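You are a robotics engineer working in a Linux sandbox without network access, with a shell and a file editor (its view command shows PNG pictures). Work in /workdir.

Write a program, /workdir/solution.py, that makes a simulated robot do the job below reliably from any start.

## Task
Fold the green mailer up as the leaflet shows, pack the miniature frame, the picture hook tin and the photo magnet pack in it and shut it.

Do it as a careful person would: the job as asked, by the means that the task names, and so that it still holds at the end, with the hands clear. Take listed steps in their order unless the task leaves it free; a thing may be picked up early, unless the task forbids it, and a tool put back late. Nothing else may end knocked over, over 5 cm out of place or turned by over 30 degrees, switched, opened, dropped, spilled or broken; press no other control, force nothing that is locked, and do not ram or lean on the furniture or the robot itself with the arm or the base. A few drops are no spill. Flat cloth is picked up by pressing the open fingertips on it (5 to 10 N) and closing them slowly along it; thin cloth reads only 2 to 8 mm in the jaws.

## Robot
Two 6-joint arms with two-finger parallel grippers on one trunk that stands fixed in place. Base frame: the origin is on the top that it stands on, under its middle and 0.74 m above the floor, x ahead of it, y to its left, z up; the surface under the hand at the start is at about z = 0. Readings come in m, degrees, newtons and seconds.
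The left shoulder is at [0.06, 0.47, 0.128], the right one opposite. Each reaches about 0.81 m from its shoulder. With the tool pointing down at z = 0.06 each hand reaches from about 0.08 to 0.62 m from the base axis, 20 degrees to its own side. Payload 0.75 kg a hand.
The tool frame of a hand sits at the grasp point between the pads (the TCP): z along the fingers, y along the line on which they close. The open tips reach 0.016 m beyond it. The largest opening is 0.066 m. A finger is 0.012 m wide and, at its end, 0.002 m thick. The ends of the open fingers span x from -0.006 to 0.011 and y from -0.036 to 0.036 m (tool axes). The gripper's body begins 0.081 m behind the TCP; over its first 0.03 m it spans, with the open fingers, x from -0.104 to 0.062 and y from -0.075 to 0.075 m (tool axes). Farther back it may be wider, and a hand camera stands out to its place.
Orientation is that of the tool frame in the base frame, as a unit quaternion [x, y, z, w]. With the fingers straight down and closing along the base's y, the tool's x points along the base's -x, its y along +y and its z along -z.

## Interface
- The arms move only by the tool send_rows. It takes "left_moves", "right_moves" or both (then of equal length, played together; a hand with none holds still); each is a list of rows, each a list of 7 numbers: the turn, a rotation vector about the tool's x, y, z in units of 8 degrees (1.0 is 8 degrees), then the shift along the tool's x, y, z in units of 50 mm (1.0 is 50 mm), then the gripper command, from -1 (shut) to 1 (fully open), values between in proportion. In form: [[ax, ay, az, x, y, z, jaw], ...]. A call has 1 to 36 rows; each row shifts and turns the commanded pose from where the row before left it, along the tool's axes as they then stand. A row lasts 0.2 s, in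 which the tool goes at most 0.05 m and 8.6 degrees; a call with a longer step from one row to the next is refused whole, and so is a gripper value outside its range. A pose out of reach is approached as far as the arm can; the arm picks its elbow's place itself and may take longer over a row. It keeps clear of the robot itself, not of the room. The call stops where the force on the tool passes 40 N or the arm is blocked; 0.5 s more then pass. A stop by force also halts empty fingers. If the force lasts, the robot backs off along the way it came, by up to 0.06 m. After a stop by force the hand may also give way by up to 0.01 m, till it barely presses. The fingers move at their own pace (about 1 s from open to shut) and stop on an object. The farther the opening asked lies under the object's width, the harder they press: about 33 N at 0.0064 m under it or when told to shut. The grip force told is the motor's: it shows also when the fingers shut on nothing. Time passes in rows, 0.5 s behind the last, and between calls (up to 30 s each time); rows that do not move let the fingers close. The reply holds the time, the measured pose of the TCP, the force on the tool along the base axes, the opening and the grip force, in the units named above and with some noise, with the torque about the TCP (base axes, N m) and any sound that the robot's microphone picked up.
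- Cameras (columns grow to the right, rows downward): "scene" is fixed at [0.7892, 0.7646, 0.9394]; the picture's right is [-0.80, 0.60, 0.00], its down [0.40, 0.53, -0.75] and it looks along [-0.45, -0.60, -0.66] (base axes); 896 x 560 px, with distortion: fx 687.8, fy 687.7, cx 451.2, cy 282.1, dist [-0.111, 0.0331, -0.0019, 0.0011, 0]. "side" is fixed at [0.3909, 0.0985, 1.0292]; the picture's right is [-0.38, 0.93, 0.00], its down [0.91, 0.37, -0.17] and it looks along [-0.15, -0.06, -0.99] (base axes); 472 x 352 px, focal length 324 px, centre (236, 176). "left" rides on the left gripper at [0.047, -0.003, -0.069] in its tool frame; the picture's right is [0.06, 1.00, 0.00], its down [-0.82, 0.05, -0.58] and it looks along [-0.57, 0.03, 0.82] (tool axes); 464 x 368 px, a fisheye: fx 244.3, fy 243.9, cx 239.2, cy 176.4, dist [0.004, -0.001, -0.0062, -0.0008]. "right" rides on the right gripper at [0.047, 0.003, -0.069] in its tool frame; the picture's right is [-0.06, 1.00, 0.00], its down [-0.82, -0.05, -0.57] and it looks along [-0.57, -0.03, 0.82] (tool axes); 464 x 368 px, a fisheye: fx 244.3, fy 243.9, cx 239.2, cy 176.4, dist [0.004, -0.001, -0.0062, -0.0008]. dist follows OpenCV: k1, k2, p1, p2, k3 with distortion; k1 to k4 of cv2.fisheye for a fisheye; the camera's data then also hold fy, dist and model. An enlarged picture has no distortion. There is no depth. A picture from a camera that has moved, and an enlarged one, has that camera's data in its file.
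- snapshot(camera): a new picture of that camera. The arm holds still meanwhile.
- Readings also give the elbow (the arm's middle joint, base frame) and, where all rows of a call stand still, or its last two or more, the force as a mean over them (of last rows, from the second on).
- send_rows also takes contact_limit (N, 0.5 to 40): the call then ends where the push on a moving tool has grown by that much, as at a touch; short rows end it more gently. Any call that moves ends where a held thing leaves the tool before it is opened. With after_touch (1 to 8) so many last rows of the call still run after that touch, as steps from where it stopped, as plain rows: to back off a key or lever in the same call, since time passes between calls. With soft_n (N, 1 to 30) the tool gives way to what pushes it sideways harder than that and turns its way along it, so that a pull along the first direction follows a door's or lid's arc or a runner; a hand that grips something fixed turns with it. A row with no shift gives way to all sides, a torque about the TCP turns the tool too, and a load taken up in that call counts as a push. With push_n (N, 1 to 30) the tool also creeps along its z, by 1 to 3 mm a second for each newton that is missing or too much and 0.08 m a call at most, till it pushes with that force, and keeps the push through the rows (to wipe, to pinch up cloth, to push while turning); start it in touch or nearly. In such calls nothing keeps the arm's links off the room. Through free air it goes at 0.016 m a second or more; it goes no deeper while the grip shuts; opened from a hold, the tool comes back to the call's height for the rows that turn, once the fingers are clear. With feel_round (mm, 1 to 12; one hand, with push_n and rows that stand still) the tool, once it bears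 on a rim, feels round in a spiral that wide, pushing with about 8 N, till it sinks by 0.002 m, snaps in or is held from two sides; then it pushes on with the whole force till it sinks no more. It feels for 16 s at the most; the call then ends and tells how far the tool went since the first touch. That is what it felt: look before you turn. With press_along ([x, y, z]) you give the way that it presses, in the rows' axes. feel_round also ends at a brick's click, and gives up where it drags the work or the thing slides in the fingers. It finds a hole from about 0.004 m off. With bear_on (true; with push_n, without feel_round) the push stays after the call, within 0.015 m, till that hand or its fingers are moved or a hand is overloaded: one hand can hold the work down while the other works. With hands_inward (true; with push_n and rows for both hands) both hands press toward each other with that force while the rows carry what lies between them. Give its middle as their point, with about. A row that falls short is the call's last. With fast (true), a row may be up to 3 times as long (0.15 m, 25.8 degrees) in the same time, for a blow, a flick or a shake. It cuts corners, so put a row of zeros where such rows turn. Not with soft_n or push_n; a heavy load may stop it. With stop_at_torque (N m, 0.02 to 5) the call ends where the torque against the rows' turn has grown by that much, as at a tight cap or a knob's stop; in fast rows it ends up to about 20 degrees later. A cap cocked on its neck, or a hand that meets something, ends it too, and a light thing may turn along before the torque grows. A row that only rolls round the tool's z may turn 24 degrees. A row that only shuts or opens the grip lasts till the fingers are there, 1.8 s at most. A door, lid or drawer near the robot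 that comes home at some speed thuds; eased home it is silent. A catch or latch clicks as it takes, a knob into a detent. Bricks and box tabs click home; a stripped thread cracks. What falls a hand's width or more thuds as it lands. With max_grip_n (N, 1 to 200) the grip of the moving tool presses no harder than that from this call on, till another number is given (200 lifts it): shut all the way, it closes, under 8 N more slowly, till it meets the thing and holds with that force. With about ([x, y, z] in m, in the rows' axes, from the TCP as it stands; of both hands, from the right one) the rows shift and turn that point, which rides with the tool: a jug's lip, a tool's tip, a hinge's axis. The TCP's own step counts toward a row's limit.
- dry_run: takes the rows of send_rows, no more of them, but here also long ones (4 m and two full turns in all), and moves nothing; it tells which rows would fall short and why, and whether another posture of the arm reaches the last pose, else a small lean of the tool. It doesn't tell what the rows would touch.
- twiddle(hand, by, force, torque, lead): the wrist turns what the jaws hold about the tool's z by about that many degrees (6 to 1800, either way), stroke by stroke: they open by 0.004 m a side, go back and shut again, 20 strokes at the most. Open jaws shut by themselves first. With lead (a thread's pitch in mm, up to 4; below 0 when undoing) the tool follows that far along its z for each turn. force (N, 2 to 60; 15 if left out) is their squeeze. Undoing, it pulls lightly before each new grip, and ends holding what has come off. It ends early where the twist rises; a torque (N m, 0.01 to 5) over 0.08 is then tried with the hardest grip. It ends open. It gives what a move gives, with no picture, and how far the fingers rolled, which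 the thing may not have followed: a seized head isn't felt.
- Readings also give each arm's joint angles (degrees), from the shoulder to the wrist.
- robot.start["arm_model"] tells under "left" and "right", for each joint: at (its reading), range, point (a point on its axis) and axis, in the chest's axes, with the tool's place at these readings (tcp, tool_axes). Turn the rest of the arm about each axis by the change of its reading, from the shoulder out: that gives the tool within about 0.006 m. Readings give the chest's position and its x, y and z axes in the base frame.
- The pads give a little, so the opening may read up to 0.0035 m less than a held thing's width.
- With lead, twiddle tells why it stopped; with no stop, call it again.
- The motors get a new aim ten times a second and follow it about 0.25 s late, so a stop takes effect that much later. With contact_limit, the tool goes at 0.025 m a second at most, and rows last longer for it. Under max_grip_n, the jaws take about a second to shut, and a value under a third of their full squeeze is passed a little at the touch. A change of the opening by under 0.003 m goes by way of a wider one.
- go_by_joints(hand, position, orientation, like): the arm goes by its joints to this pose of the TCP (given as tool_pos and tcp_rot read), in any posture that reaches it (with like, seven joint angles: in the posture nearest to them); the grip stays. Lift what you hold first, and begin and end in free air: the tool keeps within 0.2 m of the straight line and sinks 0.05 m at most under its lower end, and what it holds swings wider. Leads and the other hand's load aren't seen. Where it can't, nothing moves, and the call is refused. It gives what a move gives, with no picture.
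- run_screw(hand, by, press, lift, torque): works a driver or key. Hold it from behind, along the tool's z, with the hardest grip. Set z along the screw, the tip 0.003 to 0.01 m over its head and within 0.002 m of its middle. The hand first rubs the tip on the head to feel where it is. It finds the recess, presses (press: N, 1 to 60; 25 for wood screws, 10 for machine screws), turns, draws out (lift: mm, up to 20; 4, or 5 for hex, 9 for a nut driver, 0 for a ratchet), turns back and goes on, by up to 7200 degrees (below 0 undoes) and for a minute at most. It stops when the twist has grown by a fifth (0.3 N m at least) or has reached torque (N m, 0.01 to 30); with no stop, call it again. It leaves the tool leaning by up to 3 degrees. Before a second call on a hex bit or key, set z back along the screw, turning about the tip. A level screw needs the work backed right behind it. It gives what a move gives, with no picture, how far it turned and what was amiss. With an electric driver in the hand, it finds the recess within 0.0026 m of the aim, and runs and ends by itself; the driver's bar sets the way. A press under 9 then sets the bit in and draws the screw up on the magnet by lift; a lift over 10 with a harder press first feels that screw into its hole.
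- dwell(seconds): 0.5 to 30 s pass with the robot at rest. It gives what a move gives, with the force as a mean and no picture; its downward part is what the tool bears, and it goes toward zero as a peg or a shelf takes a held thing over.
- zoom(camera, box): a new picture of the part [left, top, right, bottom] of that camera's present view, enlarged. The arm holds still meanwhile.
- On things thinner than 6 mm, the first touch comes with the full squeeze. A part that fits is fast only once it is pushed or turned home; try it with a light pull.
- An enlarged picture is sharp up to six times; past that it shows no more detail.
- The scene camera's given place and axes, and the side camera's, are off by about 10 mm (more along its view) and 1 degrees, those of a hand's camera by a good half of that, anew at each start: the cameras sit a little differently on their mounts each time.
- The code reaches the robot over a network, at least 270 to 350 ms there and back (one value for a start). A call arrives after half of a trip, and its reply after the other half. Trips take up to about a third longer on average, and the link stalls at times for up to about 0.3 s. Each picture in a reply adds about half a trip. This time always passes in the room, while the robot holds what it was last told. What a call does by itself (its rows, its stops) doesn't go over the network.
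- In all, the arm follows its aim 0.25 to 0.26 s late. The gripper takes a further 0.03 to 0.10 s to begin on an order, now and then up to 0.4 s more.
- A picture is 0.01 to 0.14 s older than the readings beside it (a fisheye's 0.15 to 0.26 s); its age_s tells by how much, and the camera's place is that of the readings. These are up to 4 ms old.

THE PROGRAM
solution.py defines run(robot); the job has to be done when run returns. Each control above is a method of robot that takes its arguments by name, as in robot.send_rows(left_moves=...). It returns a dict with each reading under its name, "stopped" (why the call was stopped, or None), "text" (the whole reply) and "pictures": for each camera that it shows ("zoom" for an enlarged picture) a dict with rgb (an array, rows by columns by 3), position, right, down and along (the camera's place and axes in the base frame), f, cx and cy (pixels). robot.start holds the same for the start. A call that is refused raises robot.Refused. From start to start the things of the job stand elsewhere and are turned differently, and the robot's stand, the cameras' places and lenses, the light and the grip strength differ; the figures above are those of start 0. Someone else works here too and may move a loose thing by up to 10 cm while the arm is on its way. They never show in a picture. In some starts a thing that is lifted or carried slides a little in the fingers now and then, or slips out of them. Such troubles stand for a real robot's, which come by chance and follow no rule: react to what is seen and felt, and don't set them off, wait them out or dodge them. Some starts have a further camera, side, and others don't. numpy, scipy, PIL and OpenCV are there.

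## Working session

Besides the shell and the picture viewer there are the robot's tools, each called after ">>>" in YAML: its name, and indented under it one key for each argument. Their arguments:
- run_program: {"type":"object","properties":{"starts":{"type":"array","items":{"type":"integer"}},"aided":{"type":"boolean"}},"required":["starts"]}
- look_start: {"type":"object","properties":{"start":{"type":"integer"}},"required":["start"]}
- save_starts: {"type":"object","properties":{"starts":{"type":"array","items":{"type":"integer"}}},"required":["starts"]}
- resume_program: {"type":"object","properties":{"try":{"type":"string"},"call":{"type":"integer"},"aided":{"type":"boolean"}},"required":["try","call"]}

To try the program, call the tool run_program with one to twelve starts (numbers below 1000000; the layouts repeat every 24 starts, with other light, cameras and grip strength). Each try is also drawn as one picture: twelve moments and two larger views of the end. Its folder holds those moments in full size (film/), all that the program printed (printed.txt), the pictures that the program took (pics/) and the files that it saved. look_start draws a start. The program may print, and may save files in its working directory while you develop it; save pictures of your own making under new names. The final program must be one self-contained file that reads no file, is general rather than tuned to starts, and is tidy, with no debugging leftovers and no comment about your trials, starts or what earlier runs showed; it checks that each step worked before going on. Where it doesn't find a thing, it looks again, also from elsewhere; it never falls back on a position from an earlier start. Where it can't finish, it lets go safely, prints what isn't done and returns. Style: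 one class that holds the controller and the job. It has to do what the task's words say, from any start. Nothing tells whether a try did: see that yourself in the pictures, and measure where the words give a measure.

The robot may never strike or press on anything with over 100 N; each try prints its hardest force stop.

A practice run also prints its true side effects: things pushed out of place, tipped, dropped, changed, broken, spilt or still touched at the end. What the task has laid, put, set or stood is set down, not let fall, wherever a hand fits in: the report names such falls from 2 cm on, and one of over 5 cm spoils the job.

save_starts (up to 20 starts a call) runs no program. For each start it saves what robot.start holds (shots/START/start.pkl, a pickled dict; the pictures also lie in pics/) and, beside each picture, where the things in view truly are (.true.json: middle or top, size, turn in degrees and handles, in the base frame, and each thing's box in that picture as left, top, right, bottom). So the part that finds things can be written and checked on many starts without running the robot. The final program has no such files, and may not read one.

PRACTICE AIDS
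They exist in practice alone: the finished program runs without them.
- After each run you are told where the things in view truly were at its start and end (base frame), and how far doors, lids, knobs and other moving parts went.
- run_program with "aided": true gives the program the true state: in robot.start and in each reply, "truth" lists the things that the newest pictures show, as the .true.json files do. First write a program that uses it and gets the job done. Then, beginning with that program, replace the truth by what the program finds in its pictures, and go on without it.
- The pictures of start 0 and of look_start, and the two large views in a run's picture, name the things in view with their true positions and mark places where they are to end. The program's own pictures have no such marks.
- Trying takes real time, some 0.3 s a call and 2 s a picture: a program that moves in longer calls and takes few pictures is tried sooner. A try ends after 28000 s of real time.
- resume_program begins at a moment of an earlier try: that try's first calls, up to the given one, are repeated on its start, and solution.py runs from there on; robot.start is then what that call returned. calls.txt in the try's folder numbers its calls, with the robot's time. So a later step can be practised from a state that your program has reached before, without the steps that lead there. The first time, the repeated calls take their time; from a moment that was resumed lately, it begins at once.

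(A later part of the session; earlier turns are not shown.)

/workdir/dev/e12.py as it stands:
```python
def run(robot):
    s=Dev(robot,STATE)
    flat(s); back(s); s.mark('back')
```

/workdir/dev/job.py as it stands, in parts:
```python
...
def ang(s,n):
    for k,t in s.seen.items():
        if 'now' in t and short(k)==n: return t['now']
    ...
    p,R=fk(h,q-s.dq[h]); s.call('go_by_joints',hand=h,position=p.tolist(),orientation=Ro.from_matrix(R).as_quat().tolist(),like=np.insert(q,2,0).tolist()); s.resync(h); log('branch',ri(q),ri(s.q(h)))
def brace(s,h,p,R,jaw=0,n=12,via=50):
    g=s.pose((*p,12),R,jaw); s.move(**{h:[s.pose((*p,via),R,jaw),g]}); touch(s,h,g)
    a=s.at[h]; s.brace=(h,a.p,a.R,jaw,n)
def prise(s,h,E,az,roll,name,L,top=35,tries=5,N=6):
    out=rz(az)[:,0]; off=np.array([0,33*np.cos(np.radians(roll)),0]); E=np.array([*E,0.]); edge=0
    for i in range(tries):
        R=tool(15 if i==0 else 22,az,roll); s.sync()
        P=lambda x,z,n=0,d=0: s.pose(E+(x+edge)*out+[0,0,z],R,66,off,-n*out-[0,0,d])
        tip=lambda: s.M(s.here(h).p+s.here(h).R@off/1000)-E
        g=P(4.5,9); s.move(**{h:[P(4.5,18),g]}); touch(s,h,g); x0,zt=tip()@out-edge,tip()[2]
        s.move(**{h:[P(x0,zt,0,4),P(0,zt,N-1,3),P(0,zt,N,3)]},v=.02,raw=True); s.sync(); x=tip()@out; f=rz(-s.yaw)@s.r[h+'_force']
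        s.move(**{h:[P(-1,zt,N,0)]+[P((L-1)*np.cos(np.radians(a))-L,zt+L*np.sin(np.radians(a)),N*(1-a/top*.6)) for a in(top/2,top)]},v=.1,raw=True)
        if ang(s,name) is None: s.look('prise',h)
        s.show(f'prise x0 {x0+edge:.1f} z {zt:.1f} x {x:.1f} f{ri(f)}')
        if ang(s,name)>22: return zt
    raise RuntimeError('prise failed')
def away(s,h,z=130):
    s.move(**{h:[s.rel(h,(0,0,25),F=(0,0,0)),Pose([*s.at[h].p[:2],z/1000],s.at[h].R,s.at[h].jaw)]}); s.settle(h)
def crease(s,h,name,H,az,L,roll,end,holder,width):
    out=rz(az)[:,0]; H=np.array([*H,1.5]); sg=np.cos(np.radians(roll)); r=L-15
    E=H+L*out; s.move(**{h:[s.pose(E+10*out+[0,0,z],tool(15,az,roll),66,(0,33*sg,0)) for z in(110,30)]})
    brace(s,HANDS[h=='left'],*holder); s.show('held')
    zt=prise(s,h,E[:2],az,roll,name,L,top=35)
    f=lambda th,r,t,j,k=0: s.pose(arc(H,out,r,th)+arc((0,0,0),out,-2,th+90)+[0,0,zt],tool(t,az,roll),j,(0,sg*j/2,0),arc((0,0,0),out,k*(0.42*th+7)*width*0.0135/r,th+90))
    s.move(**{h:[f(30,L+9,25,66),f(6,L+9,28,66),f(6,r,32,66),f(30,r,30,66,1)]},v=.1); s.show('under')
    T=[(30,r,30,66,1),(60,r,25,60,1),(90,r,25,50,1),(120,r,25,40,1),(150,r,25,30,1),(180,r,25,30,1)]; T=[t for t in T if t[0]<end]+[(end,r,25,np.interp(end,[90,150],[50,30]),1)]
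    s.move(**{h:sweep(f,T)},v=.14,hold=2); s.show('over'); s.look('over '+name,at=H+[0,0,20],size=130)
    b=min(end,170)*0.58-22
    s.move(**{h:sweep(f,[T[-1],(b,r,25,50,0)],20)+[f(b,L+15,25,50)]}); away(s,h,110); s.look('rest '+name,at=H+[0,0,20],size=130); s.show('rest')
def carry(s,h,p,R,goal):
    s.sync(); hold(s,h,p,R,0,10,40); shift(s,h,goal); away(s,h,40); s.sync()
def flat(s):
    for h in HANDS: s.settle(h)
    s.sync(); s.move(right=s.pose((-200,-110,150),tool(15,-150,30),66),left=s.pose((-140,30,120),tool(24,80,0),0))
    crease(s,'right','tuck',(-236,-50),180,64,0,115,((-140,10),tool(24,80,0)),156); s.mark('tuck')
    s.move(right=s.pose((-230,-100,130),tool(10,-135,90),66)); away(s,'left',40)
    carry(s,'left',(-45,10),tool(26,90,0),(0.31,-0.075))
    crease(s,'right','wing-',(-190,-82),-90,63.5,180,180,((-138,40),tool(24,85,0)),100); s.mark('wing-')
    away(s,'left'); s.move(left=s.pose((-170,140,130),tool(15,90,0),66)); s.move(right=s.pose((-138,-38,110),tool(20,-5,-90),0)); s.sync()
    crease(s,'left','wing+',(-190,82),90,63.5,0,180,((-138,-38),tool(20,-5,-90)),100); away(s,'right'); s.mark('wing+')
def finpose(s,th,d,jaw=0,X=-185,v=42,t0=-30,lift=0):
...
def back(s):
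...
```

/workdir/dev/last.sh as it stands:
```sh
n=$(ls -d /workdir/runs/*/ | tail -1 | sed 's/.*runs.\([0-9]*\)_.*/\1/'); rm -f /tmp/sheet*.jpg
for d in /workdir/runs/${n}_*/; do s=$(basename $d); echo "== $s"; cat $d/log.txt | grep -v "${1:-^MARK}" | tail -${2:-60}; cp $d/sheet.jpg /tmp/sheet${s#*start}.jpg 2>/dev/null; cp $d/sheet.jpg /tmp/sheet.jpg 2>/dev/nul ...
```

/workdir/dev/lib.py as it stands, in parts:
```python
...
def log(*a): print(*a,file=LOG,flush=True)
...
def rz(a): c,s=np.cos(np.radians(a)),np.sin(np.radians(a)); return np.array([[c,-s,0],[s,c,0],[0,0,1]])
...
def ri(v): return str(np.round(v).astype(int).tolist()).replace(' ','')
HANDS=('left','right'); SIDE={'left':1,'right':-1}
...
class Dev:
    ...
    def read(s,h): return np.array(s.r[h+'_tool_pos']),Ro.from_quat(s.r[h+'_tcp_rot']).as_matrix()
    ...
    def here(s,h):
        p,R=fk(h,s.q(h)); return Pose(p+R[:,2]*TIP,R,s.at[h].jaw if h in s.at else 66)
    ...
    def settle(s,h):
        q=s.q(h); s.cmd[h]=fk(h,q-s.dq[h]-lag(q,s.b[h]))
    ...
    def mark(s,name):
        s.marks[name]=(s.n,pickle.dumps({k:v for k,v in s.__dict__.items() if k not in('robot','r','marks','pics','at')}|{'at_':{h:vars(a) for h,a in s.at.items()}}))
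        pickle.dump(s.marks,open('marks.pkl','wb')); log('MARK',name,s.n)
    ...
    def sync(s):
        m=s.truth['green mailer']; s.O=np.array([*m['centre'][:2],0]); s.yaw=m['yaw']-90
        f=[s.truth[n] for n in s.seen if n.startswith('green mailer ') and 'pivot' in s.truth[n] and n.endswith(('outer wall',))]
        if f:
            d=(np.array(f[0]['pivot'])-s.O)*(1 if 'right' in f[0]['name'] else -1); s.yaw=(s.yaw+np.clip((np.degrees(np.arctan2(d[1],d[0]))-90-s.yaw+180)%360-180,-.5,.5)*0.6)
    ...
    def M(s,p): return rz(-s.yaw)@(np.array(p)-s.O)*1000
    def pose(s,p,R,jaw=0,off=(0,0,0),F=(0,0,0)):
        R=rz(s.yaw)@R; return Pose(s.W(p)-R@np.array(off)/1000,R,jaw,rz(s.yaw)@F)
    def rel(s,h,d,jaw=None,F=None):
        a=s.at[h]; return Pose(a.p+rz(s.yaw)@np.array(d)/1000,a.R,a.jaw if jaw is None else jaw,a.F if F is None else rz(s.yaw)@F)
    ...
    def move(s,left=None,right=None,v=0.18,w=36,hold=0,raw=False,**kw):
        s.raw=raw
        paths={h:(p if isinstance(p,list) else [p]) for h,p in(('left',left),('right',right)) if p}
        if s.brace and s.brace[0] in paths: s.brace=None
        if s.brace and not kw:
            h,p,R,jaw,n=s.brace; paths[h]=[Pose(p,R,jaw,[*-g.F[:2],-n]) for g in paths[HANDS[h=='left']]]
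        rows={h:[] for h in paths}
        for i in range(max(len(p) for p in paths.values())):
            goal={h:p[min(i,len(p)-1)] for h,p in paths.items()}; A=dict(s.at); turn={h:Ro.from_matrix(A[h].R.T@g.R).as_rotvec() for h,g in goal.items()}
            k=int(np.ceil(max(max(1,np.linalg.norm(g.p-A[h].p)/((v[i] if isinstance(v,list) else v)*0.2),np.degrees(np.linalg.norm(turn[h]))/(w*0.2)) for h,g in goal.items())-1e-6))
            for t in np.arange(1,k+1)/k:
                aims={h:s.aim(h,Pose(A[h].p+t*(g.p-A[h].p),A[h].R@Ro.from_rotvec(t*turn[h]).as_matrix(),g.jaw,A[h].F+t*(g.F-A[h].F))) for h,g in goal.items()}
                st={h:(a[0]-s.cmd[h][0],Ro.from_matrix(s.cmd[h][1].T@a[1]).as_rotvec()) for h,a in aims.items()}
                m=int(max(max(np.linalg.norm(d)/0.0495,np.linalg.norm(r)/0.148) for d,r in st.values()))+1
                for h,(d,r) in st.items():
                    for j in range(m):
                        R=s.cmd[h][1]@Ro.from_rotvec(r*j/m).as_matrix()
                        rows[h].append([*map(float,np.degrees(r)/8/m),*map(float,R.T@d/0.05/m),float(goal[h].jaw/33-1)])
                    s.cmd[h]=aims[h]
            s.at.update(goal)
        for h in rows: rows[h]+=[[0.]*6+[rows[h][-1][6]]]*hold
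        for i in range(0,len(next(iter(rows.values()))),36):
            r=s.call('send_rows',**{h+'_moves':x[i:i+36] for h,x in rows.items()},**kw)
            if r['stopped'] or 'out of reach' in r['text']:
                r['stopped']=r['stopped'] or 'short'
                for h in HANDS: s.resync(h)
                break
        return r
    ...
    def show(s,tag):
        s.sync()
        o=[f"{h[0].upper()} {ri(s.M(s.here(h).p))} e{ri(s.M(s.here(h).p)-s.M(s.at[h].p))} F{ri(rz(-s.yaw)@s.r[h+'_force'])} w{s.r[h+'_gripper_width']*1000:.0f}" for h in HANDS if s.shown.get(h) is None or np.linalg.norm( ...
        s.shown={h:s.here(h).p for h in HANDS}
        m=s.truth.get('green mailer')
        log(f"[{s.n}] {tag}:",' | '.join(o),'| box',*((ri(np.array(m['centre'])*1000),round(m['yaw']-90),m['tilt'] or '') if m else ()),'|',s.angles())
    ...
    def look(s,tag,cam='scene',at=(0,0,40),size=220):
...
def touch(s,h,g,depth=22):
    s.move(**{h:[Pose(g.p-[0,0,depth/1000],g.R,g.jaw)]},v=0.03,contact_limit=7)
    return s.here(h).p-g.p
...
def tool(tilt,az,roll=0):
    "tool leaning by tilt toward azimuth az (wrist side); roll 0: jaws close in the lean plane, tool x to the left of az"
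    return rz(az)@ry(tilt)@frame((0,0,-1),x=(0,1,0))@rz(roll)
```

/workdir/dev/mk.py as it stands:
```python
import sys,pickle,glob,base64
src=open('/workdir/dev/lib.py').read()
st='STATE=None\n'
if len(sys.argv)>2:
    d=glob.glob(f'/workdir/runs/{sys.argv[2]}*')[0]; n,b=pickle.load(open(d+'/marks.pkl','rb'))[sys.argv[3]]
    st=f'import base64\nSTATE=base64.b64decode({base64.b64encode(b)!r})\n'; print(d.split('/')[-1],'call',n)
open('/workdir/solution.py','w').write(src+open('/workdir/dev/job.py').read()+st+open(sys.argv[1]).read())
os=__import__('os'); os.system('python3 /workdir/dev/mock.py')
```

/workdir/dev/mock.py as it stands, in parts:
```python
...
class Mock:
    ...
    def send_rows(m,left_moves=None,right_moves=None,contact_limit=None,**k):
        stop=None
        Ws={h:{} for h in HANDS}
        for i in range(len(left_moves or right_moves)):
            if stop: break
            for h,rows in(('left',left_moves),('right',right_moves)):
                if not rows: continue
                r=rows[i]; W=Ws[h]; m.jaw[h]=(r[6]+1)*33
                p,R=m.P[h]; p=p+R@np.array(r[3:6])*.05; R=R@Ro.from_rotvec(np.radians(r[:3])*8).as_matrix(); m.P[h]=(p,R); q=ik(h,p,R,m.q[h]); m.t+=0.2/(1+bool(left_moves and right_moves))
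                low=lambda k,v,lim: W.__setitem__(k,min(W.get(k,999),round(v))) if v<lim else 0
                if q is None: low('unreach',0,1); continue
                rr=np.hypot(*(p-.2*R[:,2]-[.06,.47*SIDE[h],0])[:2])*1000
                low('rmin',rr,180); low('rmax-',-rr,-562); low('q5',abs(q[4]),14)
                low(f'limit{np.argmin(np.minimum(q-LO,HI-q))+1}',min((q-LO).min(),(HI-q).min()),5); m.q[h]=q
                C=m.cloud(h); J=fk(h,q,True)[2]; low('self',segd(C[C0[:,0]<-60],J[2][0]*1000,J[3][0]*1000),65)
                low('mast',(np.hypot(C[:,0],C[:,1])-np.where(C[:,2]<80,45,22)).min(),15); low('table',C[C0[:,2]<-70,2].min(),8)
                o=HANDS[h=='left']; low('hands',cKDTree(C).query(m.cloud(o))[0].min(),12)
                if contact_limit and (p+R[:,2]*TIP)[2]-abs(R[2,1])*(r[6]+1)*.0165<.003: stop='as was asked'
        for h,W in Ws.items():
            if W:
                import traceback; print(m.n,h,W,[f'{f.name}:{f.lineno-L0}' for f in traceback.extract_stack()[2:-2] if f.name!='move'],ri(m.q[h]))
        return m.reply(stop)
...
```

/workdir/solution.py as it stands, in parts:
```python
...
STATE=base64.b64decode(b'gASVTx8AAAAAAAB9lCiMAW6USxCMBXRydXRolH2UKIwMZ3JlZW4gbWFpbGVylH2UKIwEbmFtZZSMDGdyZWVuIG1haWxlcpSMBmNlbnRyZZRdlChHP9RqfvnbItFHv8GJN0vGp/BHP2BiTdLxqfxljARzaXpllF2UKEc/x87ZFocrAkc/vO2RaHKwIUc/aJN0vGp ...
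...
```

```bash
cd /workdir; bash dev/last.sh
```

```text
== 039_start2
[20] held: L [-138,12,8] e[0,0,0] F[0,2,1] w0 | R [-273,-49,36] e[0,0,0] F[-1,2,1] w66 | box [319,-140,2] -5  | 
[24] prise x0 6.4 z -0.8 x 0.8 f[-5,4,-1]: L [-188,8,7] e[-33,2,-1] F[-3,0,10] w0 | R [-254,-51,41] e[11,-5,-3] F[0,0,-5] w66 | box [338,-118,2] 2  | 
[28] prise x0 5.1 z -0.2 x 0.9 f[-6,3,3]: L [-207,7,8] e[-40,2,0] F[-3,-7,9] w0 | R [-252,-56,47] e[6,-6,-1] F[0,1,-6] w66 | box [349,-109,2] 4  | 
[32] prise x0 8.4 z -0.3 x 2.5 f[-5,4,1]: L [-223,9,8] e[-35,6,0] F[-3,2,8] w0 | R [-260,-52,45] e[8,-5,-3] F[0,1,-6] w66 | box [368,-86,2] 10  | 
[36] prise x0 6.8 z -0.0 x 1.6 f[-4,1,0]: L [-240,8,8] e[-39,9,0] F[-3,-6,10] w0 | R [-253,-58,48] e[7,-8,-1] F[0,1,-6] w66 | box [378,-68,2] 14  | 
[40] prise x0 6.3 z 0.2 x 2.4 f[-4,1,4]: L [-260,10,8] e[-41,12,0] F[-3,5,7] w0 | R [-259,-58,46] e[5,-7,-3] F[0,1,-6] w66 | box [390,-47,2] 18  | 
```

View /tmp/sheet.jpg

```text
The path /tmp/sheet.jpg does not exist. Please provide a valid path.
```

```bash
cd /workdir
python3 - <<'E'
s=open('/workdir/dev/lib.py').read()
s=s.replace("[*-g.F[:2],-n]","[*-0.6*g.F[:2],-n]")
open('/workdir/dev/lib.py','w').write(s)
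s=open('/workdir/dev/job.py').read()
s=s.replace("jaw=0,n=12,via=50","jaw=0,n=24,via=50").replace("tries=5,N=6","tries=6,N=4.5")
s=s.replace("(-236,-50),180,64,0,115,((-140,10),tool(24,80,0))","(-236,-42),180,64,0,115,((-150,-10),tool(32,58,0))").replace("left=s.pose((-140,30,120),tool(24,80,0),0)","left=s.pose((-140,30,120),tool(32,58,0),0)")
s=s.replace("((-138,40),tool(24,85,0))","((-148,42),tool(26,70,0))").replace("((-138,-38),tool(20,-5,-90))","((-148,-38),tool(24,-5,-90))")
open('/workdir/dev/job.py','w').write(s)
E
python3 dev/mk.py dev/e12.py 035 placed
```

```text
2 right {'mast': 11} ['flat:76', 'crease:62'] [104,6,122,-15,60,27]
5 left {'table': -7} ['flat:76', 'crease:64', 'prise:51'] [71,51,64,20,60,18]
5 right {'mast': 13} ['flat:76', 'crease:64', 'prise:51'] [102,7,123,-17,56,28]
6 right {'mast': 13} ['flat:76', 'crease:64', 'prise:51', 'touch:-32'] [102,8,123,-17,55,28]
7 left {'table': -8} ['flat:76', 'crease:64', 'prise:52'] [73,52,64,22,60,18]
7 right {'mast': 12} ['flat:76', 'crease:64', 'prise:52'] [100,8,124,-20,55,28]
8 left {'table': -8} ['flat:76', 'crease:64', 'prise:53'] [71,52,64,21,60,18]
9 left {'table': -7} ['flat:76', 'crease:66'] [71,51,64,20,60,18]
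9 right {'mast': 9} ['flat:76', 'crease:66'] [107,7,120,-30,67,38]
10 left {'table': -7} ['flat:76', 'crease:68'] [72,52,64,21,60,18]
10 right {'mast': 9} ['flat:76', 'crease:68'] [95,3,123,-29,63,25]
11 left {'table': -7} ['flat:76', 'crease:70'] [71,51,64,20,60,18]
11 right {'mast': 9} ['flat:76', 'crease:70'] [108,4,117,-23,70,34]
12 left {'table': -7} ['flat:76', 'crease:70', 'away:59'] [71,51,64,20,60,18]
12 right {'mast': 12} ['flat:76', 'crease:70', 'away:59'] [108,0,112,-22,78,30]
13 left {'table': -7} ['flat:77'] [71,51,64,20,60,18]
28 right {'q5': 9} ['flat:79', 'crease:66'] [78,-13,145,12,17,73]
mock ok 61 calls 129 s
035_start2 call 16
```

>>> resume_program:
  try: "035_start2"
  call: 16
  aided: true

```text
start 2: the program crashed; ended at 76 s after 28 calls; force stops 0; side effects: gift mailer lid is still touched; picture: runs/040_start2/film.png
truly, at the start (base frame, m): green mailer middle [0.241, -0.077, 0.002], turned 94.0 degrees; miniature frame middle [0.311, 0.467, 0.013], turned -179.0 degrees; green mailer inside top [0.237, -0.077, 0.003], turned 94.0 degrees; picture hook tin middle [0.312, 0.382, 0.013], turned -179.0 degrees; photo magnet pack middle [0.313, 0.297, 0.013], turned -179.0 degrees; green mailer left inner wall middle [0.257, -0.282, 0.002], turned to 0.0 degrees (shut 90.0, open 0.0); gift tray middle [0.312, 0.382, 0.006], turned -179.0 degrees; green mailer left wall top middle [0.254, -0.244, 0.002], turned to 0.0 degrees (shut 90.0, open 0.0); green mailer left front ear middle [0.34, -0.185, 0.002], turned to -0.0 degrees (shut 90.0, open 0.0); green mailer left outer wall middle [0.251, -0.206, 0.002], turned to -0.0 degrees (shut 90.0, open 0.0); green mailer left back ear middle [0.159, -0.199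, 0.002], turned to 0.0 degrees (shut 90.0, open 0.0)
truly, at the end (base frame, m): green mailer middle [0.331, -0.119, 0.002], turned 88.0 degrees; miniature frame middle [0.311, 0.467, 0.013], turned -179.0 degrees; green mailer inside top [0.327, -0.119, 0.003], turned 88.0 degrees; picture hook tin middle [0.312, 0.382, 0.013], turned -179.0 degrees; photo magnet pack middle [0.313, 0.297, 0.013], turned -179.0 degrees; green mailer lid middle [0.149, -0.112, 0.001], turned to 0.1 degrees (shut 90.0, open 0.0); green mailer back wall middle [0.239, -0.116, 0.002], turned to -0.1 degrees (shut 90.0, open 0.0); green mailer tuck flap middle [0.062, -0.109, 0.002], turned to 0.0 degrees (shut 90.0, open 0.0); green mailer left lid wing middle [0.145, -0.221, 0.002], turned to 0.4 degrees (shut 90.0, open 0.0); green mailer right lid wing middle [0.153, -0.004, 0.002], turned to 0.2 degrees (shut 90.0, open 0.0); green mailer left back ear middle [0.237, -0.231, 0.002], turned to 0.1 degrees (shut 90.0, open 0.0); green mailer right back ear middle [0.245, -0.001, 0.002], turned to 0.2 degrees (shut 90.0, open 0.0); green mailer left outer wall middle [0.327, -0.248, 0.002], turned to 0.0 degrees (shut 90.0, open 0.0); green mailer right outer wall middle [0.336, 0.01, 0.002], turned to 0.0 degrees (shut 90.0, open 0.0); green mailer left wall top middle [0.325, -0.287, 0.002], turned to -0.0 degrees (shut 90.0, open 0.0); green mailer right wall top middle [0.337, 0.049, 0.002], turned to -0.0 degrees (shut 90.0, open 0.0)
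truly, parts that move: green mailer left inner wall turns from 90 (shut) to 0 (open) degrees: 0 at the start, 0 to 0 on the way, 0 at the end; green mailer left wall top turns from 90 (shut) to 0 (open) degrees: 0 at the start, 0 to 0 on the way, -0 at the end; green mailer left front ear turns from 90 (shut) to 0 (open) degrees: -0 at the start, -0 to -0 on the way, 0 at the end; green mailer left outer wall turns from 90 (shut) to 0 (open) degrees: -0 at the start, -0 to -0 on the way, 0 at the end; green mailer left back ear turns from 90 (shut) to 0 (open) degrees: 0 at the start, 0 to 0.1 on the way, 0.1 at the end; green mailer back wall turns from 90 (shut) to 0 (open) degrees: -0 at the start, -0.1 to -0 on the way, -0.1 at the end; green mailer left lid wing turns from 90 (shut) to 0 (open) degrees: 0 at the start, 0 to 0.4 on the way, 0.4 at the end; green mailer front wall turns from 90 (shut) to 0 (open) degrees: 0.1 at the start, 0.1 to 0.1 on the way, 0.1 at the end
Traceback (most recent call last):
  File "solution.py", line 283, in run
    flat(s); back(s); s.mark('back')
    ~~~~^^^
  File "solution.py", line 260, in flat
    crease(s,'right','tuck',(-236,-42),180,64,0,115,((-150,-10),tool(32,58,0)),156); s.mark('tuck')
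    ~~~~~~^^^^^^^^^^^^^^^^^^^^^^^^^^^^^^^^^^^^^^^^^^^^^^^^^^^^^^^^^^^^^^^^^^^^^^^^^
  File "solution.py", line 248, in crease
    zt=prise(s,h,E[:2],az,roll,name,L,top=35)
  File "solution.py", line 241, in prise
    raise RuntimeError('prise failed')
RuntimeError: prise failed
```

```bash
cd /workdir; bash dev/last.sh
```

```text
== 040_start2
[20] held: L [-149,-9,8] e[0,0,0] F[-1,1,1] w0 | R [-272,-43,35] e[0,0,0] F[-1,3,1] w66 | box [319,-138,2] -5  | 
[24] prise x0 6.9 z -1.1 x 0.6 f[-12,4,-1]: L [-148,-8,9] e[4,9,0] F[2,-11,29] w0 | R [-246,-47,41] e[10,-4,-3] F[0,1,-6] w66 | box [323,-130,2] -5  | 
[28] prise x0 4.9 z -0.6 x 0.7 f[-11,2,0]: L [-149,-9,8] e[6,11,0] F[2,-6,26] w0 | R [-253,-45,46] e[7,-4,-2] F[0,1,-7] w66 | box [326,-126,2] -4  | 
[32] prise x0 7.7 z -0.7 x 0.9 f[-11,2,-1]: R [-251,-44,45] e[7,-3,-4] F[-1,1,-5] w66 | box [327,-125,2] -4  | 
[36] prise x0 7.2 z -0.6 x 1.4 f[-12,5,-2]: L [-149,-8,9] e[9,12,0] F[-1,0,30] w0 | R [-249,-44,46] e[9,-4,-2] F[0,0,-5] w66 | box [329,-122,2] -3  | 
[40] prise x0 5.4 z -0.6 x 0.9 f[-11,3,0]: R [-251,-45,44] e[8,-5,-4] F[0,-1,-6] w66 | box [331,-120,2] -2  | 
[44] prise x0 6.3 z -0.5 x 1.5 f[-10,1,-1]: R [-249,-44,46] e[8,-2,-3] F[0,1,-5] w66 | box [331,-119,2] -2  | 
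```

View /tmp/sheet.jpg

```text
The path /tmp/sheet.jpg does not exist. Please provide a valid path.
```

```bash
cd /workdir; cat > dev/e12.py <<'E'
def run(robot):
    s=Dev(robot,STATE)
    for h in HANDS: s.settle(h)
    s.sync(); s.move(right=s.pose((-200,-110,150),tool(15,-150,30),66),left=s.pose((-140,30,120),tool(32,58,0),0))
    h='right'; az=180; out=rz(az)[:,0]; off=np.array([0,33,0]); E=np.array([-300,-42,0.]); L=64
    s.move(right=[s.pose(E+10*out+[0,0,z],tool(15,az,0),66,off) for z in(110,30)])
    brace(s,'left',(-150,-10),tool(32,58,0),n=22)
    tip=lambda: s.M(s.here(h).p+s.here(h).R@off/1000)-E
    mm=lambda: f"{np.radians(ang(s,'tuck'))*L:.1f}"
    def att(t,N,v,step=False,fade=1):
        R=tool(t,az,0); s.sync(); P=lambda x,z,n=0,d=0: s.pose(E+x*out+[0,0,z],R,66,off,-n*out-[0,0,d])
        g=P(4.5,9); s.move(right=[P(6,18),g]); touch(s,h,g); x0,zt=tip()@out,tip()[2]; o=[mm()]
        s.move(right=[P(x0,zt,0,4),P(0,zt,N,3),P(0,zt,N,3)],v=.02,raw=True); s.sync(); o+=[f'x{tip()@out:.1f} z{tip()[2]-zt:.1f}',mm()]
        if step:
            for z in(0,1.5,3,4.5,6,7.5,9,11):
                s.move(right=P(0,zt+z,N),raw=True); s.sync(); o+=[f'({tip()@out:.1f},{tip()[2]-zt:.1f}){mm()}']
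        s.move(right=[P(0,zt+16,N*fade)],v=v,raw=True); s.sync(); o+=['->',f'({tip()@out:.1f},{tip()[2]-zt:.1f})',mm()]
        log(f't{t} N{N} v{v} f{fade}',*o); return ang(s,'tuck')
    def reset():
        R=tool(15,az,0); s.move(right=[s.pose(E+x*out+[0,0,z],R,66,off) for x,z in((10,16),(10,35),(-15,35),(-15,10))]); touch(s,h,s.at[h]); s.move(right=s.rel(h,(0,0,15)))
    att(15,4.5,.1,True); reset()
    for t,N,v,fade in((8,2,.1,1),(8,4.5,.1,1),(8,4.5,.02,1),(15,2,.1,1),(15,2,.02,1),(15,4.5,.02,0),(15,4.5,.1,0),(25,2,.02,1),(25,4.5,.02,0),(15,8,.1,1)):
        a=att(t,N,v,fade=fade)
        if 0.4<a<5: log('   then'); a=att(22,4,.1)
        if a>0.3: reset()
E
python3 dev/mk.py dev/e12.py 035 placed | tail -2
```

```text
mock ok 90 calls 165 s
035_start2 call 16
```

>>> resume_program:
  try: "035_start2"
  call: 16
  aided: true

```text
start 2: the program ran to its end; ended at 180 s after 96 calls; force stops 0; side effects: gift mailer lid is still touched; picture: runs/041_start2/film.png
truly, at the start (base frame, m): green mailer middle [0.241, -0.077, 0.002], turned 94.0 degrees; miniature frame middle [0.311, 0.467, 0.013], turned -179.0 degrees; green mailer inside top [0.237, -0.077, 0.003], turned 94.0 degrees; picture hook tin middle [0.312, 0.382, 0.013], turned -179.0 degrees; photo magnet pack middle [0.313, 0.297, 0.013], turned -179.0 degrees; green mailer left inner wall middle [0.257, -0.282, 0.002], turned to 0.0 degrees (shut 90.0, open 0.0); gift tray middle [0.312, 0.382, 0.006], turned -179.0 degrees; green mailer left wall top middle [0.254, -0.244, 0.002], turned to 0.0 degrees (shut 90.0, open 0.0); green mailer left front ear middle [0.34, -0.185, 0.002], turned to -0.0 degrees (shut 90.0, open 0.0); green mailer left outer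 wall middle [0.251, -0.206, 0.002], turned to -0.0 degrees (shut 90.0, open 0.0); green mailer left back ear middle [0.159, -0.199, 0.002], turned to 0.0 degrees (shut 90.0, open 0.0)
truly, at the end (base frame, m): green mailer middle [0.34, -0.106, 0.002], turned 92.0 degrees; miniature frame middle [0.311, 0.467, 0.013], turned -179.0 degrees; green mailer inside top [0.336, -0.106, 0.003], turned 92.0 degrees; picture hook tin middle [0.312, 0.382, 0.013], turned -179.0 degrees; photo magnet pack middle [0.313, 0.297, 0.013], turned -179.0 degrees; green mailer lid middle [0.158, -0.112, 0.001], turned to 0.1 degrees (shut 90.0, open 0.0); green mailer back wall middle [0.248, -0.109, 0.002], turned to -0.1 degrees (shut 90.0, open 0.0); green mailer tuck flap middle [0.071, -0.114, 0.002], turned to 0.0 degrees (shut 90.0, open 0.0); green mailer left lid wing middle [0.161, -0.22, 0.002], turned to 0.4 degrees (shut 90.0, open 0.0); green mailer right lid wing middle [0.155, -0.003, 0.002], turned to 0.3 degrees (shut 90.0, open 0.0); green mailer left back ear middle [0.253, -0.224, 0.002], turned to 0.2 degrees (shut 90.0, open 0.0); green mailer right back ear middle [0.246, 0.006, 0.002], turned to 0.2 degrees (shut 90.0, open 0.0); green mailer left outer wall middle [0.344, -0.235, 0.002], turned to 0.0 degrees (shut 90.0, open 0.0); green mailer right outer wall middle [0.337, 0.023, 0.002], turned to 0.0 degrees (shut 90.0, open 0.0); green mailer left wall top middle [0.345, -0.274, 0.002], turned to -0.0 degrees (shut 90.0, open 0.0); green mailer right wall top middle [0.335, 0.062, 0.002], turned to -0.0 degrees (shut 90.0, open 0.0)
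truly, parts that move: green mailer left inner wall turns from 90 (shut) to 0 (open) degrees: 0 at the start, 0 to 0 on the way, 0 at the end; green mailer left wall top turns from 90 (shut) to 0 (open) degrees: 0 at the start, 0 to 0 on the way, -0 at the end; green mailer left front ear turns from 90 (shut) to 0 (open) degrees: -0 at the start, -0 to -0 on the way, 0 at the end; green mailer left outer wall turns from 90 (shut) to 0 (open) degrees: -0 at the start, -0 to 0.1 on the way, 0 at the end; green mailer left back ear turns from 90 (shut) to 0 (open) degrees: 0 at the start, 0 to 0.2 on the way, 0.2 at the end; green mailer back wall turns from 90 (shut) to 0 (open) degrees: -0 at the start, -0.1 to -0 on the way, -0.1 at the end; green mailer left lid wing turns from 90 (shut) to 0 (open) degrees: 0 at the start, 0 to 0.4 on the way, 0.4 at the end; green mailer front wall turns from 90 (shut) to 0 (open) degrees: 0.1 at the start, 0.1 to 0.1 on the way, 0.1 at the end
```

```bash
cd /workdir; bash dev/last.sh
```

```text
== 041_start2
t15 N4.5 v0.1 f1 0.1 x0.6 z0.9 0.2 (0.2,4.0)1.1 (-22.7,4.7)0.1 (-22.6,5.4)0.1 (-23.0,5.7)0.1 (-23.2,6.6)0.1 (-23.2,7.0)0.1 (-23.3,7.3)0.1 (-23.6,8.0)0.1 -> (-23.7,12.9) 0.1
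t8 N2 v0.1 f1 0.0 x1.4 z0.1 0.0 -> (-0.9,12.3) -0.0
t8 N4.5 v0.1 f1 0.0 x0.6 z-0.1 0.0 -> (0.3,12.1) 12.1
t8 N4.5 v0.02 f1 0.0 x1.0 z0.4 0.0 -> (-0.0,13.0) 12.6
t15 N2 v0.1 f1 0.0 x1.0 z0.2 0.0 -> (-9.1,11.1) 1.2
   then
t22 N4 v0.1 f1 1.2 x0.9 z1.1 1.3 -> (-0.3,13.2) 13.9
t15 N2 v0.02 f1 0.0 x1.6 z0.6 0.0 -> (-8.7,12.7) 0.1
t15 N4.5 v0.02 f0 0.1 x1.1 z-0.0 -0.0 -> (-0.3,11.5) 1.2
   then
t22 N4 v0.1 f1 1.2 x1.2 z1.0 1.5 -> (-0.3,13.4) 13.7
t15 N4.5 v0.1 f0 0.0 x0.8 z0.4 0.2 -> (0.8,11.2) 1.2
   then
t22 N4 v0.1 f1 1.2 x1.6 z1.0 1.3 -> (0.2,14.2) 15.0
t25 N2 v0.02 f1 0.0 x1.8 z-0.1 0.0 -> (-10.2,12.6) 0.8
   then
t22 N4 v0.1 f1 0.8 x1.6 z0.3 0.8 -> (0.1,14.3) 14.5
t25 N4.5 v0.02 f0 0.0 x1.1 z1.0 0.2 -> (0.1,11.7) 0.2
t15 N8 v0.1 f1 0.2 x1.3 z1.3 1.0 -> (0.0,14.5) 14.1
```

```bash
cd /workdir
python3 - <<'E'
s=open('/workdir/dev/job.py').read()
a=s.index('def prise'); b=s.index('def away')
s=s[:a]+'''def prise(s,h,E,az,roll,name,L,top=35,tries=6,N=5):
    out=rz(az)[:,0]; off=np.array([0,33*np.cos(np.radians(roll)),0]); E=np.array([*E,0.])
    for i in range(tries):
        t=(9,16)[i%2]; s.sync()
        P=lambda x,z,n=0,d=0,t=t: s.pose(E+x*out+[0,0,z],tool(t,az,roll),66,off,-n*out-[0,0,d])
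        tip=lambda: s.M(s.here(h).p+s.here(h).R@off/1000)-E
        g=P(4.5,9); s.move(**{h:[P(5,18),g]}); touch(s,h,g); x0,zt=tip()@out,tip()[2]
        s.move(**{h:[P(x0,zt,0,4),P(0,zt,N,4),P(0,zt,N,4)]},v=.02,raw=True); x,z=tip()@out,tip()[2]; f=rz(-s.yaw)@s.r[h+'_force']
        s.move(**{h:P(0,zt+16,N)},v=.1,raw=True); ok=tip()@out>x-5
        s.show(f'prise x0 {x0:.1f} z {zt:.1f} x {x:.1f} dz {z-zt:.1f} f{ri(f)} {tip()@out:.1f} {ok}')
        if ok:
            s.move(**{h:[P(L*np.cos(np.radians(a))-L,zt+L*np.sin(np.radians(a)),N*(1-a/top*.4),0,t+(25-t)*a/top) for a in(top*.7,top)]},v=.1,raw=True); s.show('top'); return zt
    raise RuntimeError('prise failed')
'''+s[b:]
s=s.replace("n=24,via","n=21,via")
open('/workdir/dev/job.py','w').write(s)
E
cat > dev/e12.py <<'E'
def run(robot):
    s=Dev(robot,STATE)
    flat(s); back(s); s.mark('back')
E
sed -i "s/ok=tip()@out>x-5/ok=tip()@out>x-5 or bool(MOCK)/" dev/job.py; sed -i "s/ low('table',C\[C0\[:,2\]<-70,2\].min(),8)/ low('table',C[C0[:,2]<-70,2].min()+max(0,-(p+R[:,2]*TIP)[2]*1000),8)/" dev/mock.py
python3 dev/mk.py dev/e12.py 035 placed | grep -v mast
```

```text
30 right {'q5': 9} ['flat:79', 'crease:66'] [78,-13,145,12,17,73]
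mock ok 64 calls 131 s
035_start2 call 16
```

>>> resume_program:
  try: "035_start2"
  call: 16
  aided: true

```text
start 2: the program ran to its end; ended at 154 s after 74 calls; force stops 0; side effects: gift mailer is still touched; picture: runs/042_start2/film.png
truly, at the start (base frame, m): green mailer middle [0.241, -0.077, 0.002], turned 94.0 degrees; miniature frame middle [0.311, 0.467, 0.013], turned -179.0 degrees; green mailer inside top [0.237, -0.077, 0.003], turned 94.0 degrees; picture hook tin middle [0.312, 0.382, 0.013], turned -179.0 degrees; photo magnet pack middle [0.313, 0.297, 0.013], turned -179.0 degrees; green mailer left inner wall middle [0.257, -0.282, 0.002], turned to 0.0 degrees (shut 90.0, open 0.0); gift tray middle [0.312, 0.382, 0.006], turned -179.0 degrees; green mailer left wall top middle [0.254, -0.244, 0.002], turned to 0.0 degrees (shut 90.0, open 0.0); green mailer left front ear middle [0.34, -0.185, 0.002], turned to -0.0 degrees (shut 90.0, open 0.0); green mailer left outer wall middle [0.251, -0.206, 0.002], turned to -0.0 degrees (shut 90.0, open 0.0); green mailer left back ear middle [0.159, -0.199, 0.002], turned to 0.0 degrees (shut 90.0, open 0.0)
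truly, at the end (base frame, m): green mailer middle [0.313, -0.067, 0.002], turned 88.0 degrees; miniature frame middle [0.311, 0.467, 0.013], turned -179.0 degrees; green mailer inside top [0.309, -0.067, 0.003], turned 88.0 degrees; picture hook tin middle [0.312, 0.382, 0.013], turned -179.0 degrees; photo magnet pack middle [0.313, 0.297, 0.013], turned -179.0 degrees; green mailer right outer wall middle [0.318, 0.062, 0.002], turned to 0.2 degrees (shut 90.0, open 0.0); green mailer front wall middle [0.405, -0.071, 0.002], turned to 0.2 degrees (shut 90.0, open 0.0); green mailer right front ear middle [0.408, 0.044, 0.002], turned to 0.1 degrees (shut 90.0, open 0.0); green mailer right wall top middle [0.32, 0.101, 0.002], turned to 0.0 degrees (shut 90.0, open 0.0); green mailer back wall middle [0.221, -0.064, 0.002], turned to 0.0 degrees (shut 90.0, open 0.0); green mailer right back ear middle [0.227, 0.051, 0.002], turned to 0.3 degrees (shut 90.0, open 0.0); green mailer right inner wall middle [0.321, 0.139, 0.002], turned to -0.0 degrees (shut 90.0, open 0.0); green mailer left front ear middle [0.4, -0.186, 0.002], turned to 0.0 degrees (shut 90.0, open 0.0); green mailer left outer wall middle [0.309, -0.196, 0.002], turned to 0.2 degrees (shut 90.0, open 0.0); green mailer left back ear middle [0.219, -0.179, 0.002], turned to 0.2 degrees (shut 90.0, open 0.0); green mailer right lid wing middle [0.136, 0.048, 0.002], turned to 0.3 degrees (shut 90.0, open 0.0)
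truly, parts that move: green mailer left inner wall turns from 90 (shut) to 0 (open) degrees: 0 at the start, 0 to 0 on the way, -0 at the end; green mailer left wall top turns from 90 (shut) to 0 (open) degrees: 0 at the start, -0.1 to 0 on the way, -0.1 at the end; green mailer left front ear turns from 90 (shut) to 0 (open) degrees: -0 at the start, -0 to -0 on the way, 0 at the end; green mailer left outer wall turns from 90 (shut) to 0 (open) degrees: -0 at the start, -0 to 0.2 on the way, 0.2 at the end; green mailer left back ear turns from 90 (shut) to 0 (open) degrees: 0 at the start, 0 to 0.2 on the way, 0.2 at the end; green mailer back wall turns from 90 (shut) to 0 (open) degrees: -0 at the start, -0.1 to 0.1 on the way, 0 at the end; green mailer left lid wing turns from 90 (shut) to 0 (open) degrees: 0 at the start, 0 to 0.4 on the way, 0.4 at the end; green mailer front wall turns from 90 (shut) to 0 (open) degrees: 0.1 at the start, 0.1 to 0.2 on the way, 0.2 at the end
```

```bash
cd /workdir; bash dev/last.sh
```

```text
== 042_start2
[20] held: L [-149,-8,8] e[0,0,0] F[-1,2,1] w0 | R [-272,-43,35] e[0,0,0] F[-1,3,1] w66 | box [319,-138,2] -5  | 
[24] prise x0 7.4 z -1.3 x -1.3 dz 0.6 f[-12,3,0] -5.0 True: L [-149,-8,8] e[5,8,0] F[6,-11,22] w0 | R [-268,-48,18] e[5,-1,-2] F[-10,1,-6] w66 | box [324,-128,2] -4  | tuck=11
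[25] top: R [-247,-43,54] e[13,-1,4] F[2,-6,-1] w66 | box [326,-126,2] -3  | 
[26] under: R [-251,-42,44] e[0,0,5] F[0,1,-4] w66 | box [326,-126,2] -3  | 
[27] over: R [-193,-44,56] e[5,-2,2] F[-3,-1,8] w42 | box [326,-126,2] -3  | 
[31] rest: R [-275,-46,110] e[-4,-3,0] F[0,0,-5] w50 | box [326,-125,2] -3  | 
[38] slide: L [-47,22,8] e[0,0,0] F[5,-12,9] w0 | R [-217,-133,130] e[0,0,0] F[0,0,-1] w66 | box [314,-88,2] -3  | 
[39] slide: L [-47,24,8] e[0,0,0] F[5,-10,10] w0 | box [310,-75,1] -3  | 
[43] held: L [-149,44,7] e[0,0,0] F[0,0,0] w0 | R [-193,-120,41] e[0,0,0] F[-1,0,-2] w66 | box [310,-75,2] -2  | 
[47] prise x0 3.8 z -0.0 x -6.4 dz 3.0 f[-1,-6,2] -8.0 True: L [-149,44,7] e[0,5,0] F[1,-2,20] w0 | R [-192,-111,22] e[-4,8,1] F[0,0,-5] w66 | box [310,-72,2] -3  | 
[48] top: R [-191,-96,54] e[-1,8,3] F[1,7,-1] w66 | box [310,-72,2] -3  | 
[49] under: R [-190,-97,41] e[0,0,0] F[-1,1,-6] w66 | box [310,-72,2] -3  | 
[50] over: R [-192,-21,9] e[-2,-1,-1] F[0,1,6] w30 | box [310,-72,2] -3  | 
[54] rest: R [-191,-83,107] e[-1,-2,-3] F[0,0,0] w50 | box [310,-71,2] -3  | 
[60] held: L [-189,126,36] e[0,0,0] F[0,1,1] w66 | R [-149,-33,3] e[0,0,0] F[-1,1,2] w0 | box [310,-69,2] -3  | 
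[64] prise x0 4.6 z 2.8 x -6.8 dz 5.8 f[-2,6,2] -8.6 True: L [-200,106,24] e[-9,-8,0] F[0,-2,-6] w66 | R [-148,-34,3] e[2,-3,-1] F[-5,-6,30] w0 | box [311,-71,2] -3  | 
[65] top: L [-194,98,56] e[-4,-6,2] F[2,-7,-3] w66 | box [311,-71,2] -3  | 
[66] under: L [-192,94,47] e[-2,-2,4] F[0,-2,-6] w66 | box [311,-71,2] -3  | 
[67] over: L [-193,23,13] e[-4,2,1] F[0,1,6] w30 | box [311,-71,2] -3  | 
[71] rest: L [-192,79,111] e[-2,-1,1] F[1,-2,3] w50 | box [311,-71,2] -3  | 
[78] pinch: L [25,49,9] e[0,6,0] F[3,-12,20] w0 | R [-187,-87,44] e[-1,0,1] F[1,-1,1] w0 | box [313,-68,2] -2  | 
[80] (15, 5): R [-182,-81,69] e[-3,1,2] F[0,0,-5] w0 | box [313,-68,2] -2  | 
[81] (35, 8): R [-168,-81,93] e[-3,1,2] F[0,2,-5] w0 | box [313,-68,2] -2  | 
[82] (60, 12): R [-142,-81,116] e[-3,1,0] F[0,2,-5] w0 | box [313,-68,2] -2  | 
[84] (90, 25): R [-94,-80,136] e[-3,2,1] F[-2,-7,-2] w0 | box [313,-68,2] -2  | 
[85] (130, 55): R [-11,-79,130] e[-2,3,3] F[-7,-6,-1] w0 | box [313,-68,2] -2  | 
[86] (170, 78): R [41,-78,84] e[-1,4,5] F[-9,-7,-1] w0 | box [313,-68,2] -2  | 
[90] free: R [-62,-82,193] e[-1,1,2] F[-4,-7,-3] w44 | box [313,-67,2] -2  | 
```

View /tmp/sheet.jpg

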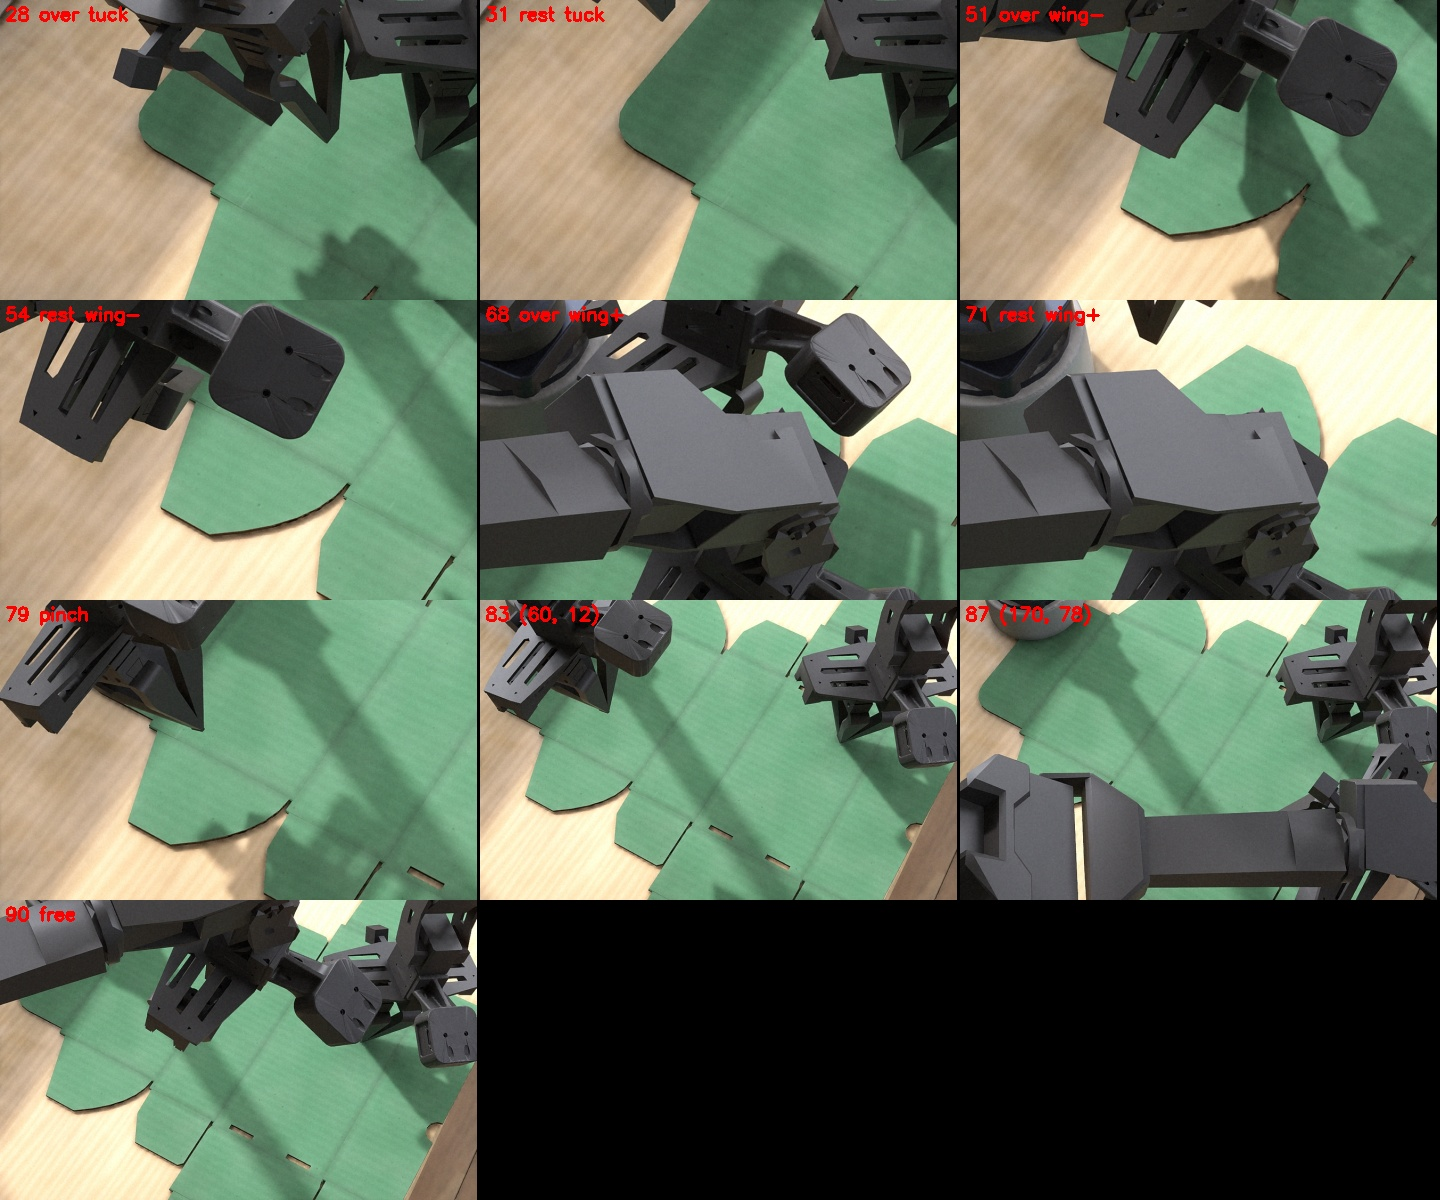

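```bash
cd /workdir; python3 - <<'E'
s=open('/workdir/dev/job.py').read()
a=s.index('def prise'); b=s.index('def away')
s=s[:a]+'''def prise(s,h,E,az,roll,name,L,top=32,tries=7):
    out=rz(az)[:,0]; off=np.array([0,33*np.cos(np.radians(roll)),0]); E=np.array([*E,0.]); N,D=6,6
    for i in range(tries):
        t=(10,19)[i%2]; s.sync()
        P=lambda x,z,n=0,d=0,t=t: s.pose(E+x*out+[0,0,z],tool(t,az,roll),66,off,-n*out-[0,0,d])
        tip=lambda: s.M(s.here(h).p+s.here(h).R@off/1000)-E
        g=P(4.5,9); s.move(**{h:[P(5,18),g]}); touch(s,h,g); x0,zt=tip()@out,tip()[2]
        r=s.move(**{h:[P(x0,zt,0,4),P(0,zt,2,D),P(0,zt,N,D),P(0,zt,N,D)]},v=.02,raw=True); s.sync(); x,z=tip()@out,tip()[2]-zt; f=rz(-s.yaw)@s.r[h+'_force']
        s.move(**{h:[P(0,zt+14,N-1),P(L*np.cos(np.radians(top))-L,zt+L*np.sin(np.radians(top)),3)]},v=.1,raw=True)
        if ang(s,name) is None: s.look('prise',h)
        s.show(f'prise t{t} N{N} D{D} x0 {x0:.1f} z {zt:.1f} x {x:.1f} dz {z:.1f} f{ri(f)} {tip()@out:.1f}')
        if ang(s,name)>20: return zt
        if z>1.6: D+=3
        elif x>2.5 or r['stopped']: D=max(2,D-2)
    raise RuntimeError('prise failed')
'''+s[b:]
s=s.replace("name,L,top=35)","name,L)").replace("s.show('rest')\n","s.show('rest')\n    assert ang(s,name)>40\n")
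open('/workdir/dev/job.py','w').write(s)
E
python3 dev/mk.py dev/e12.py 035 placed | grep -v mast
```

```text
28 right {'q5': 9} ['flat:82', 'crease:68'] [78,-13,145,12,17,73]
mock ok 61 calls 129 s
035_start2 call 16
```

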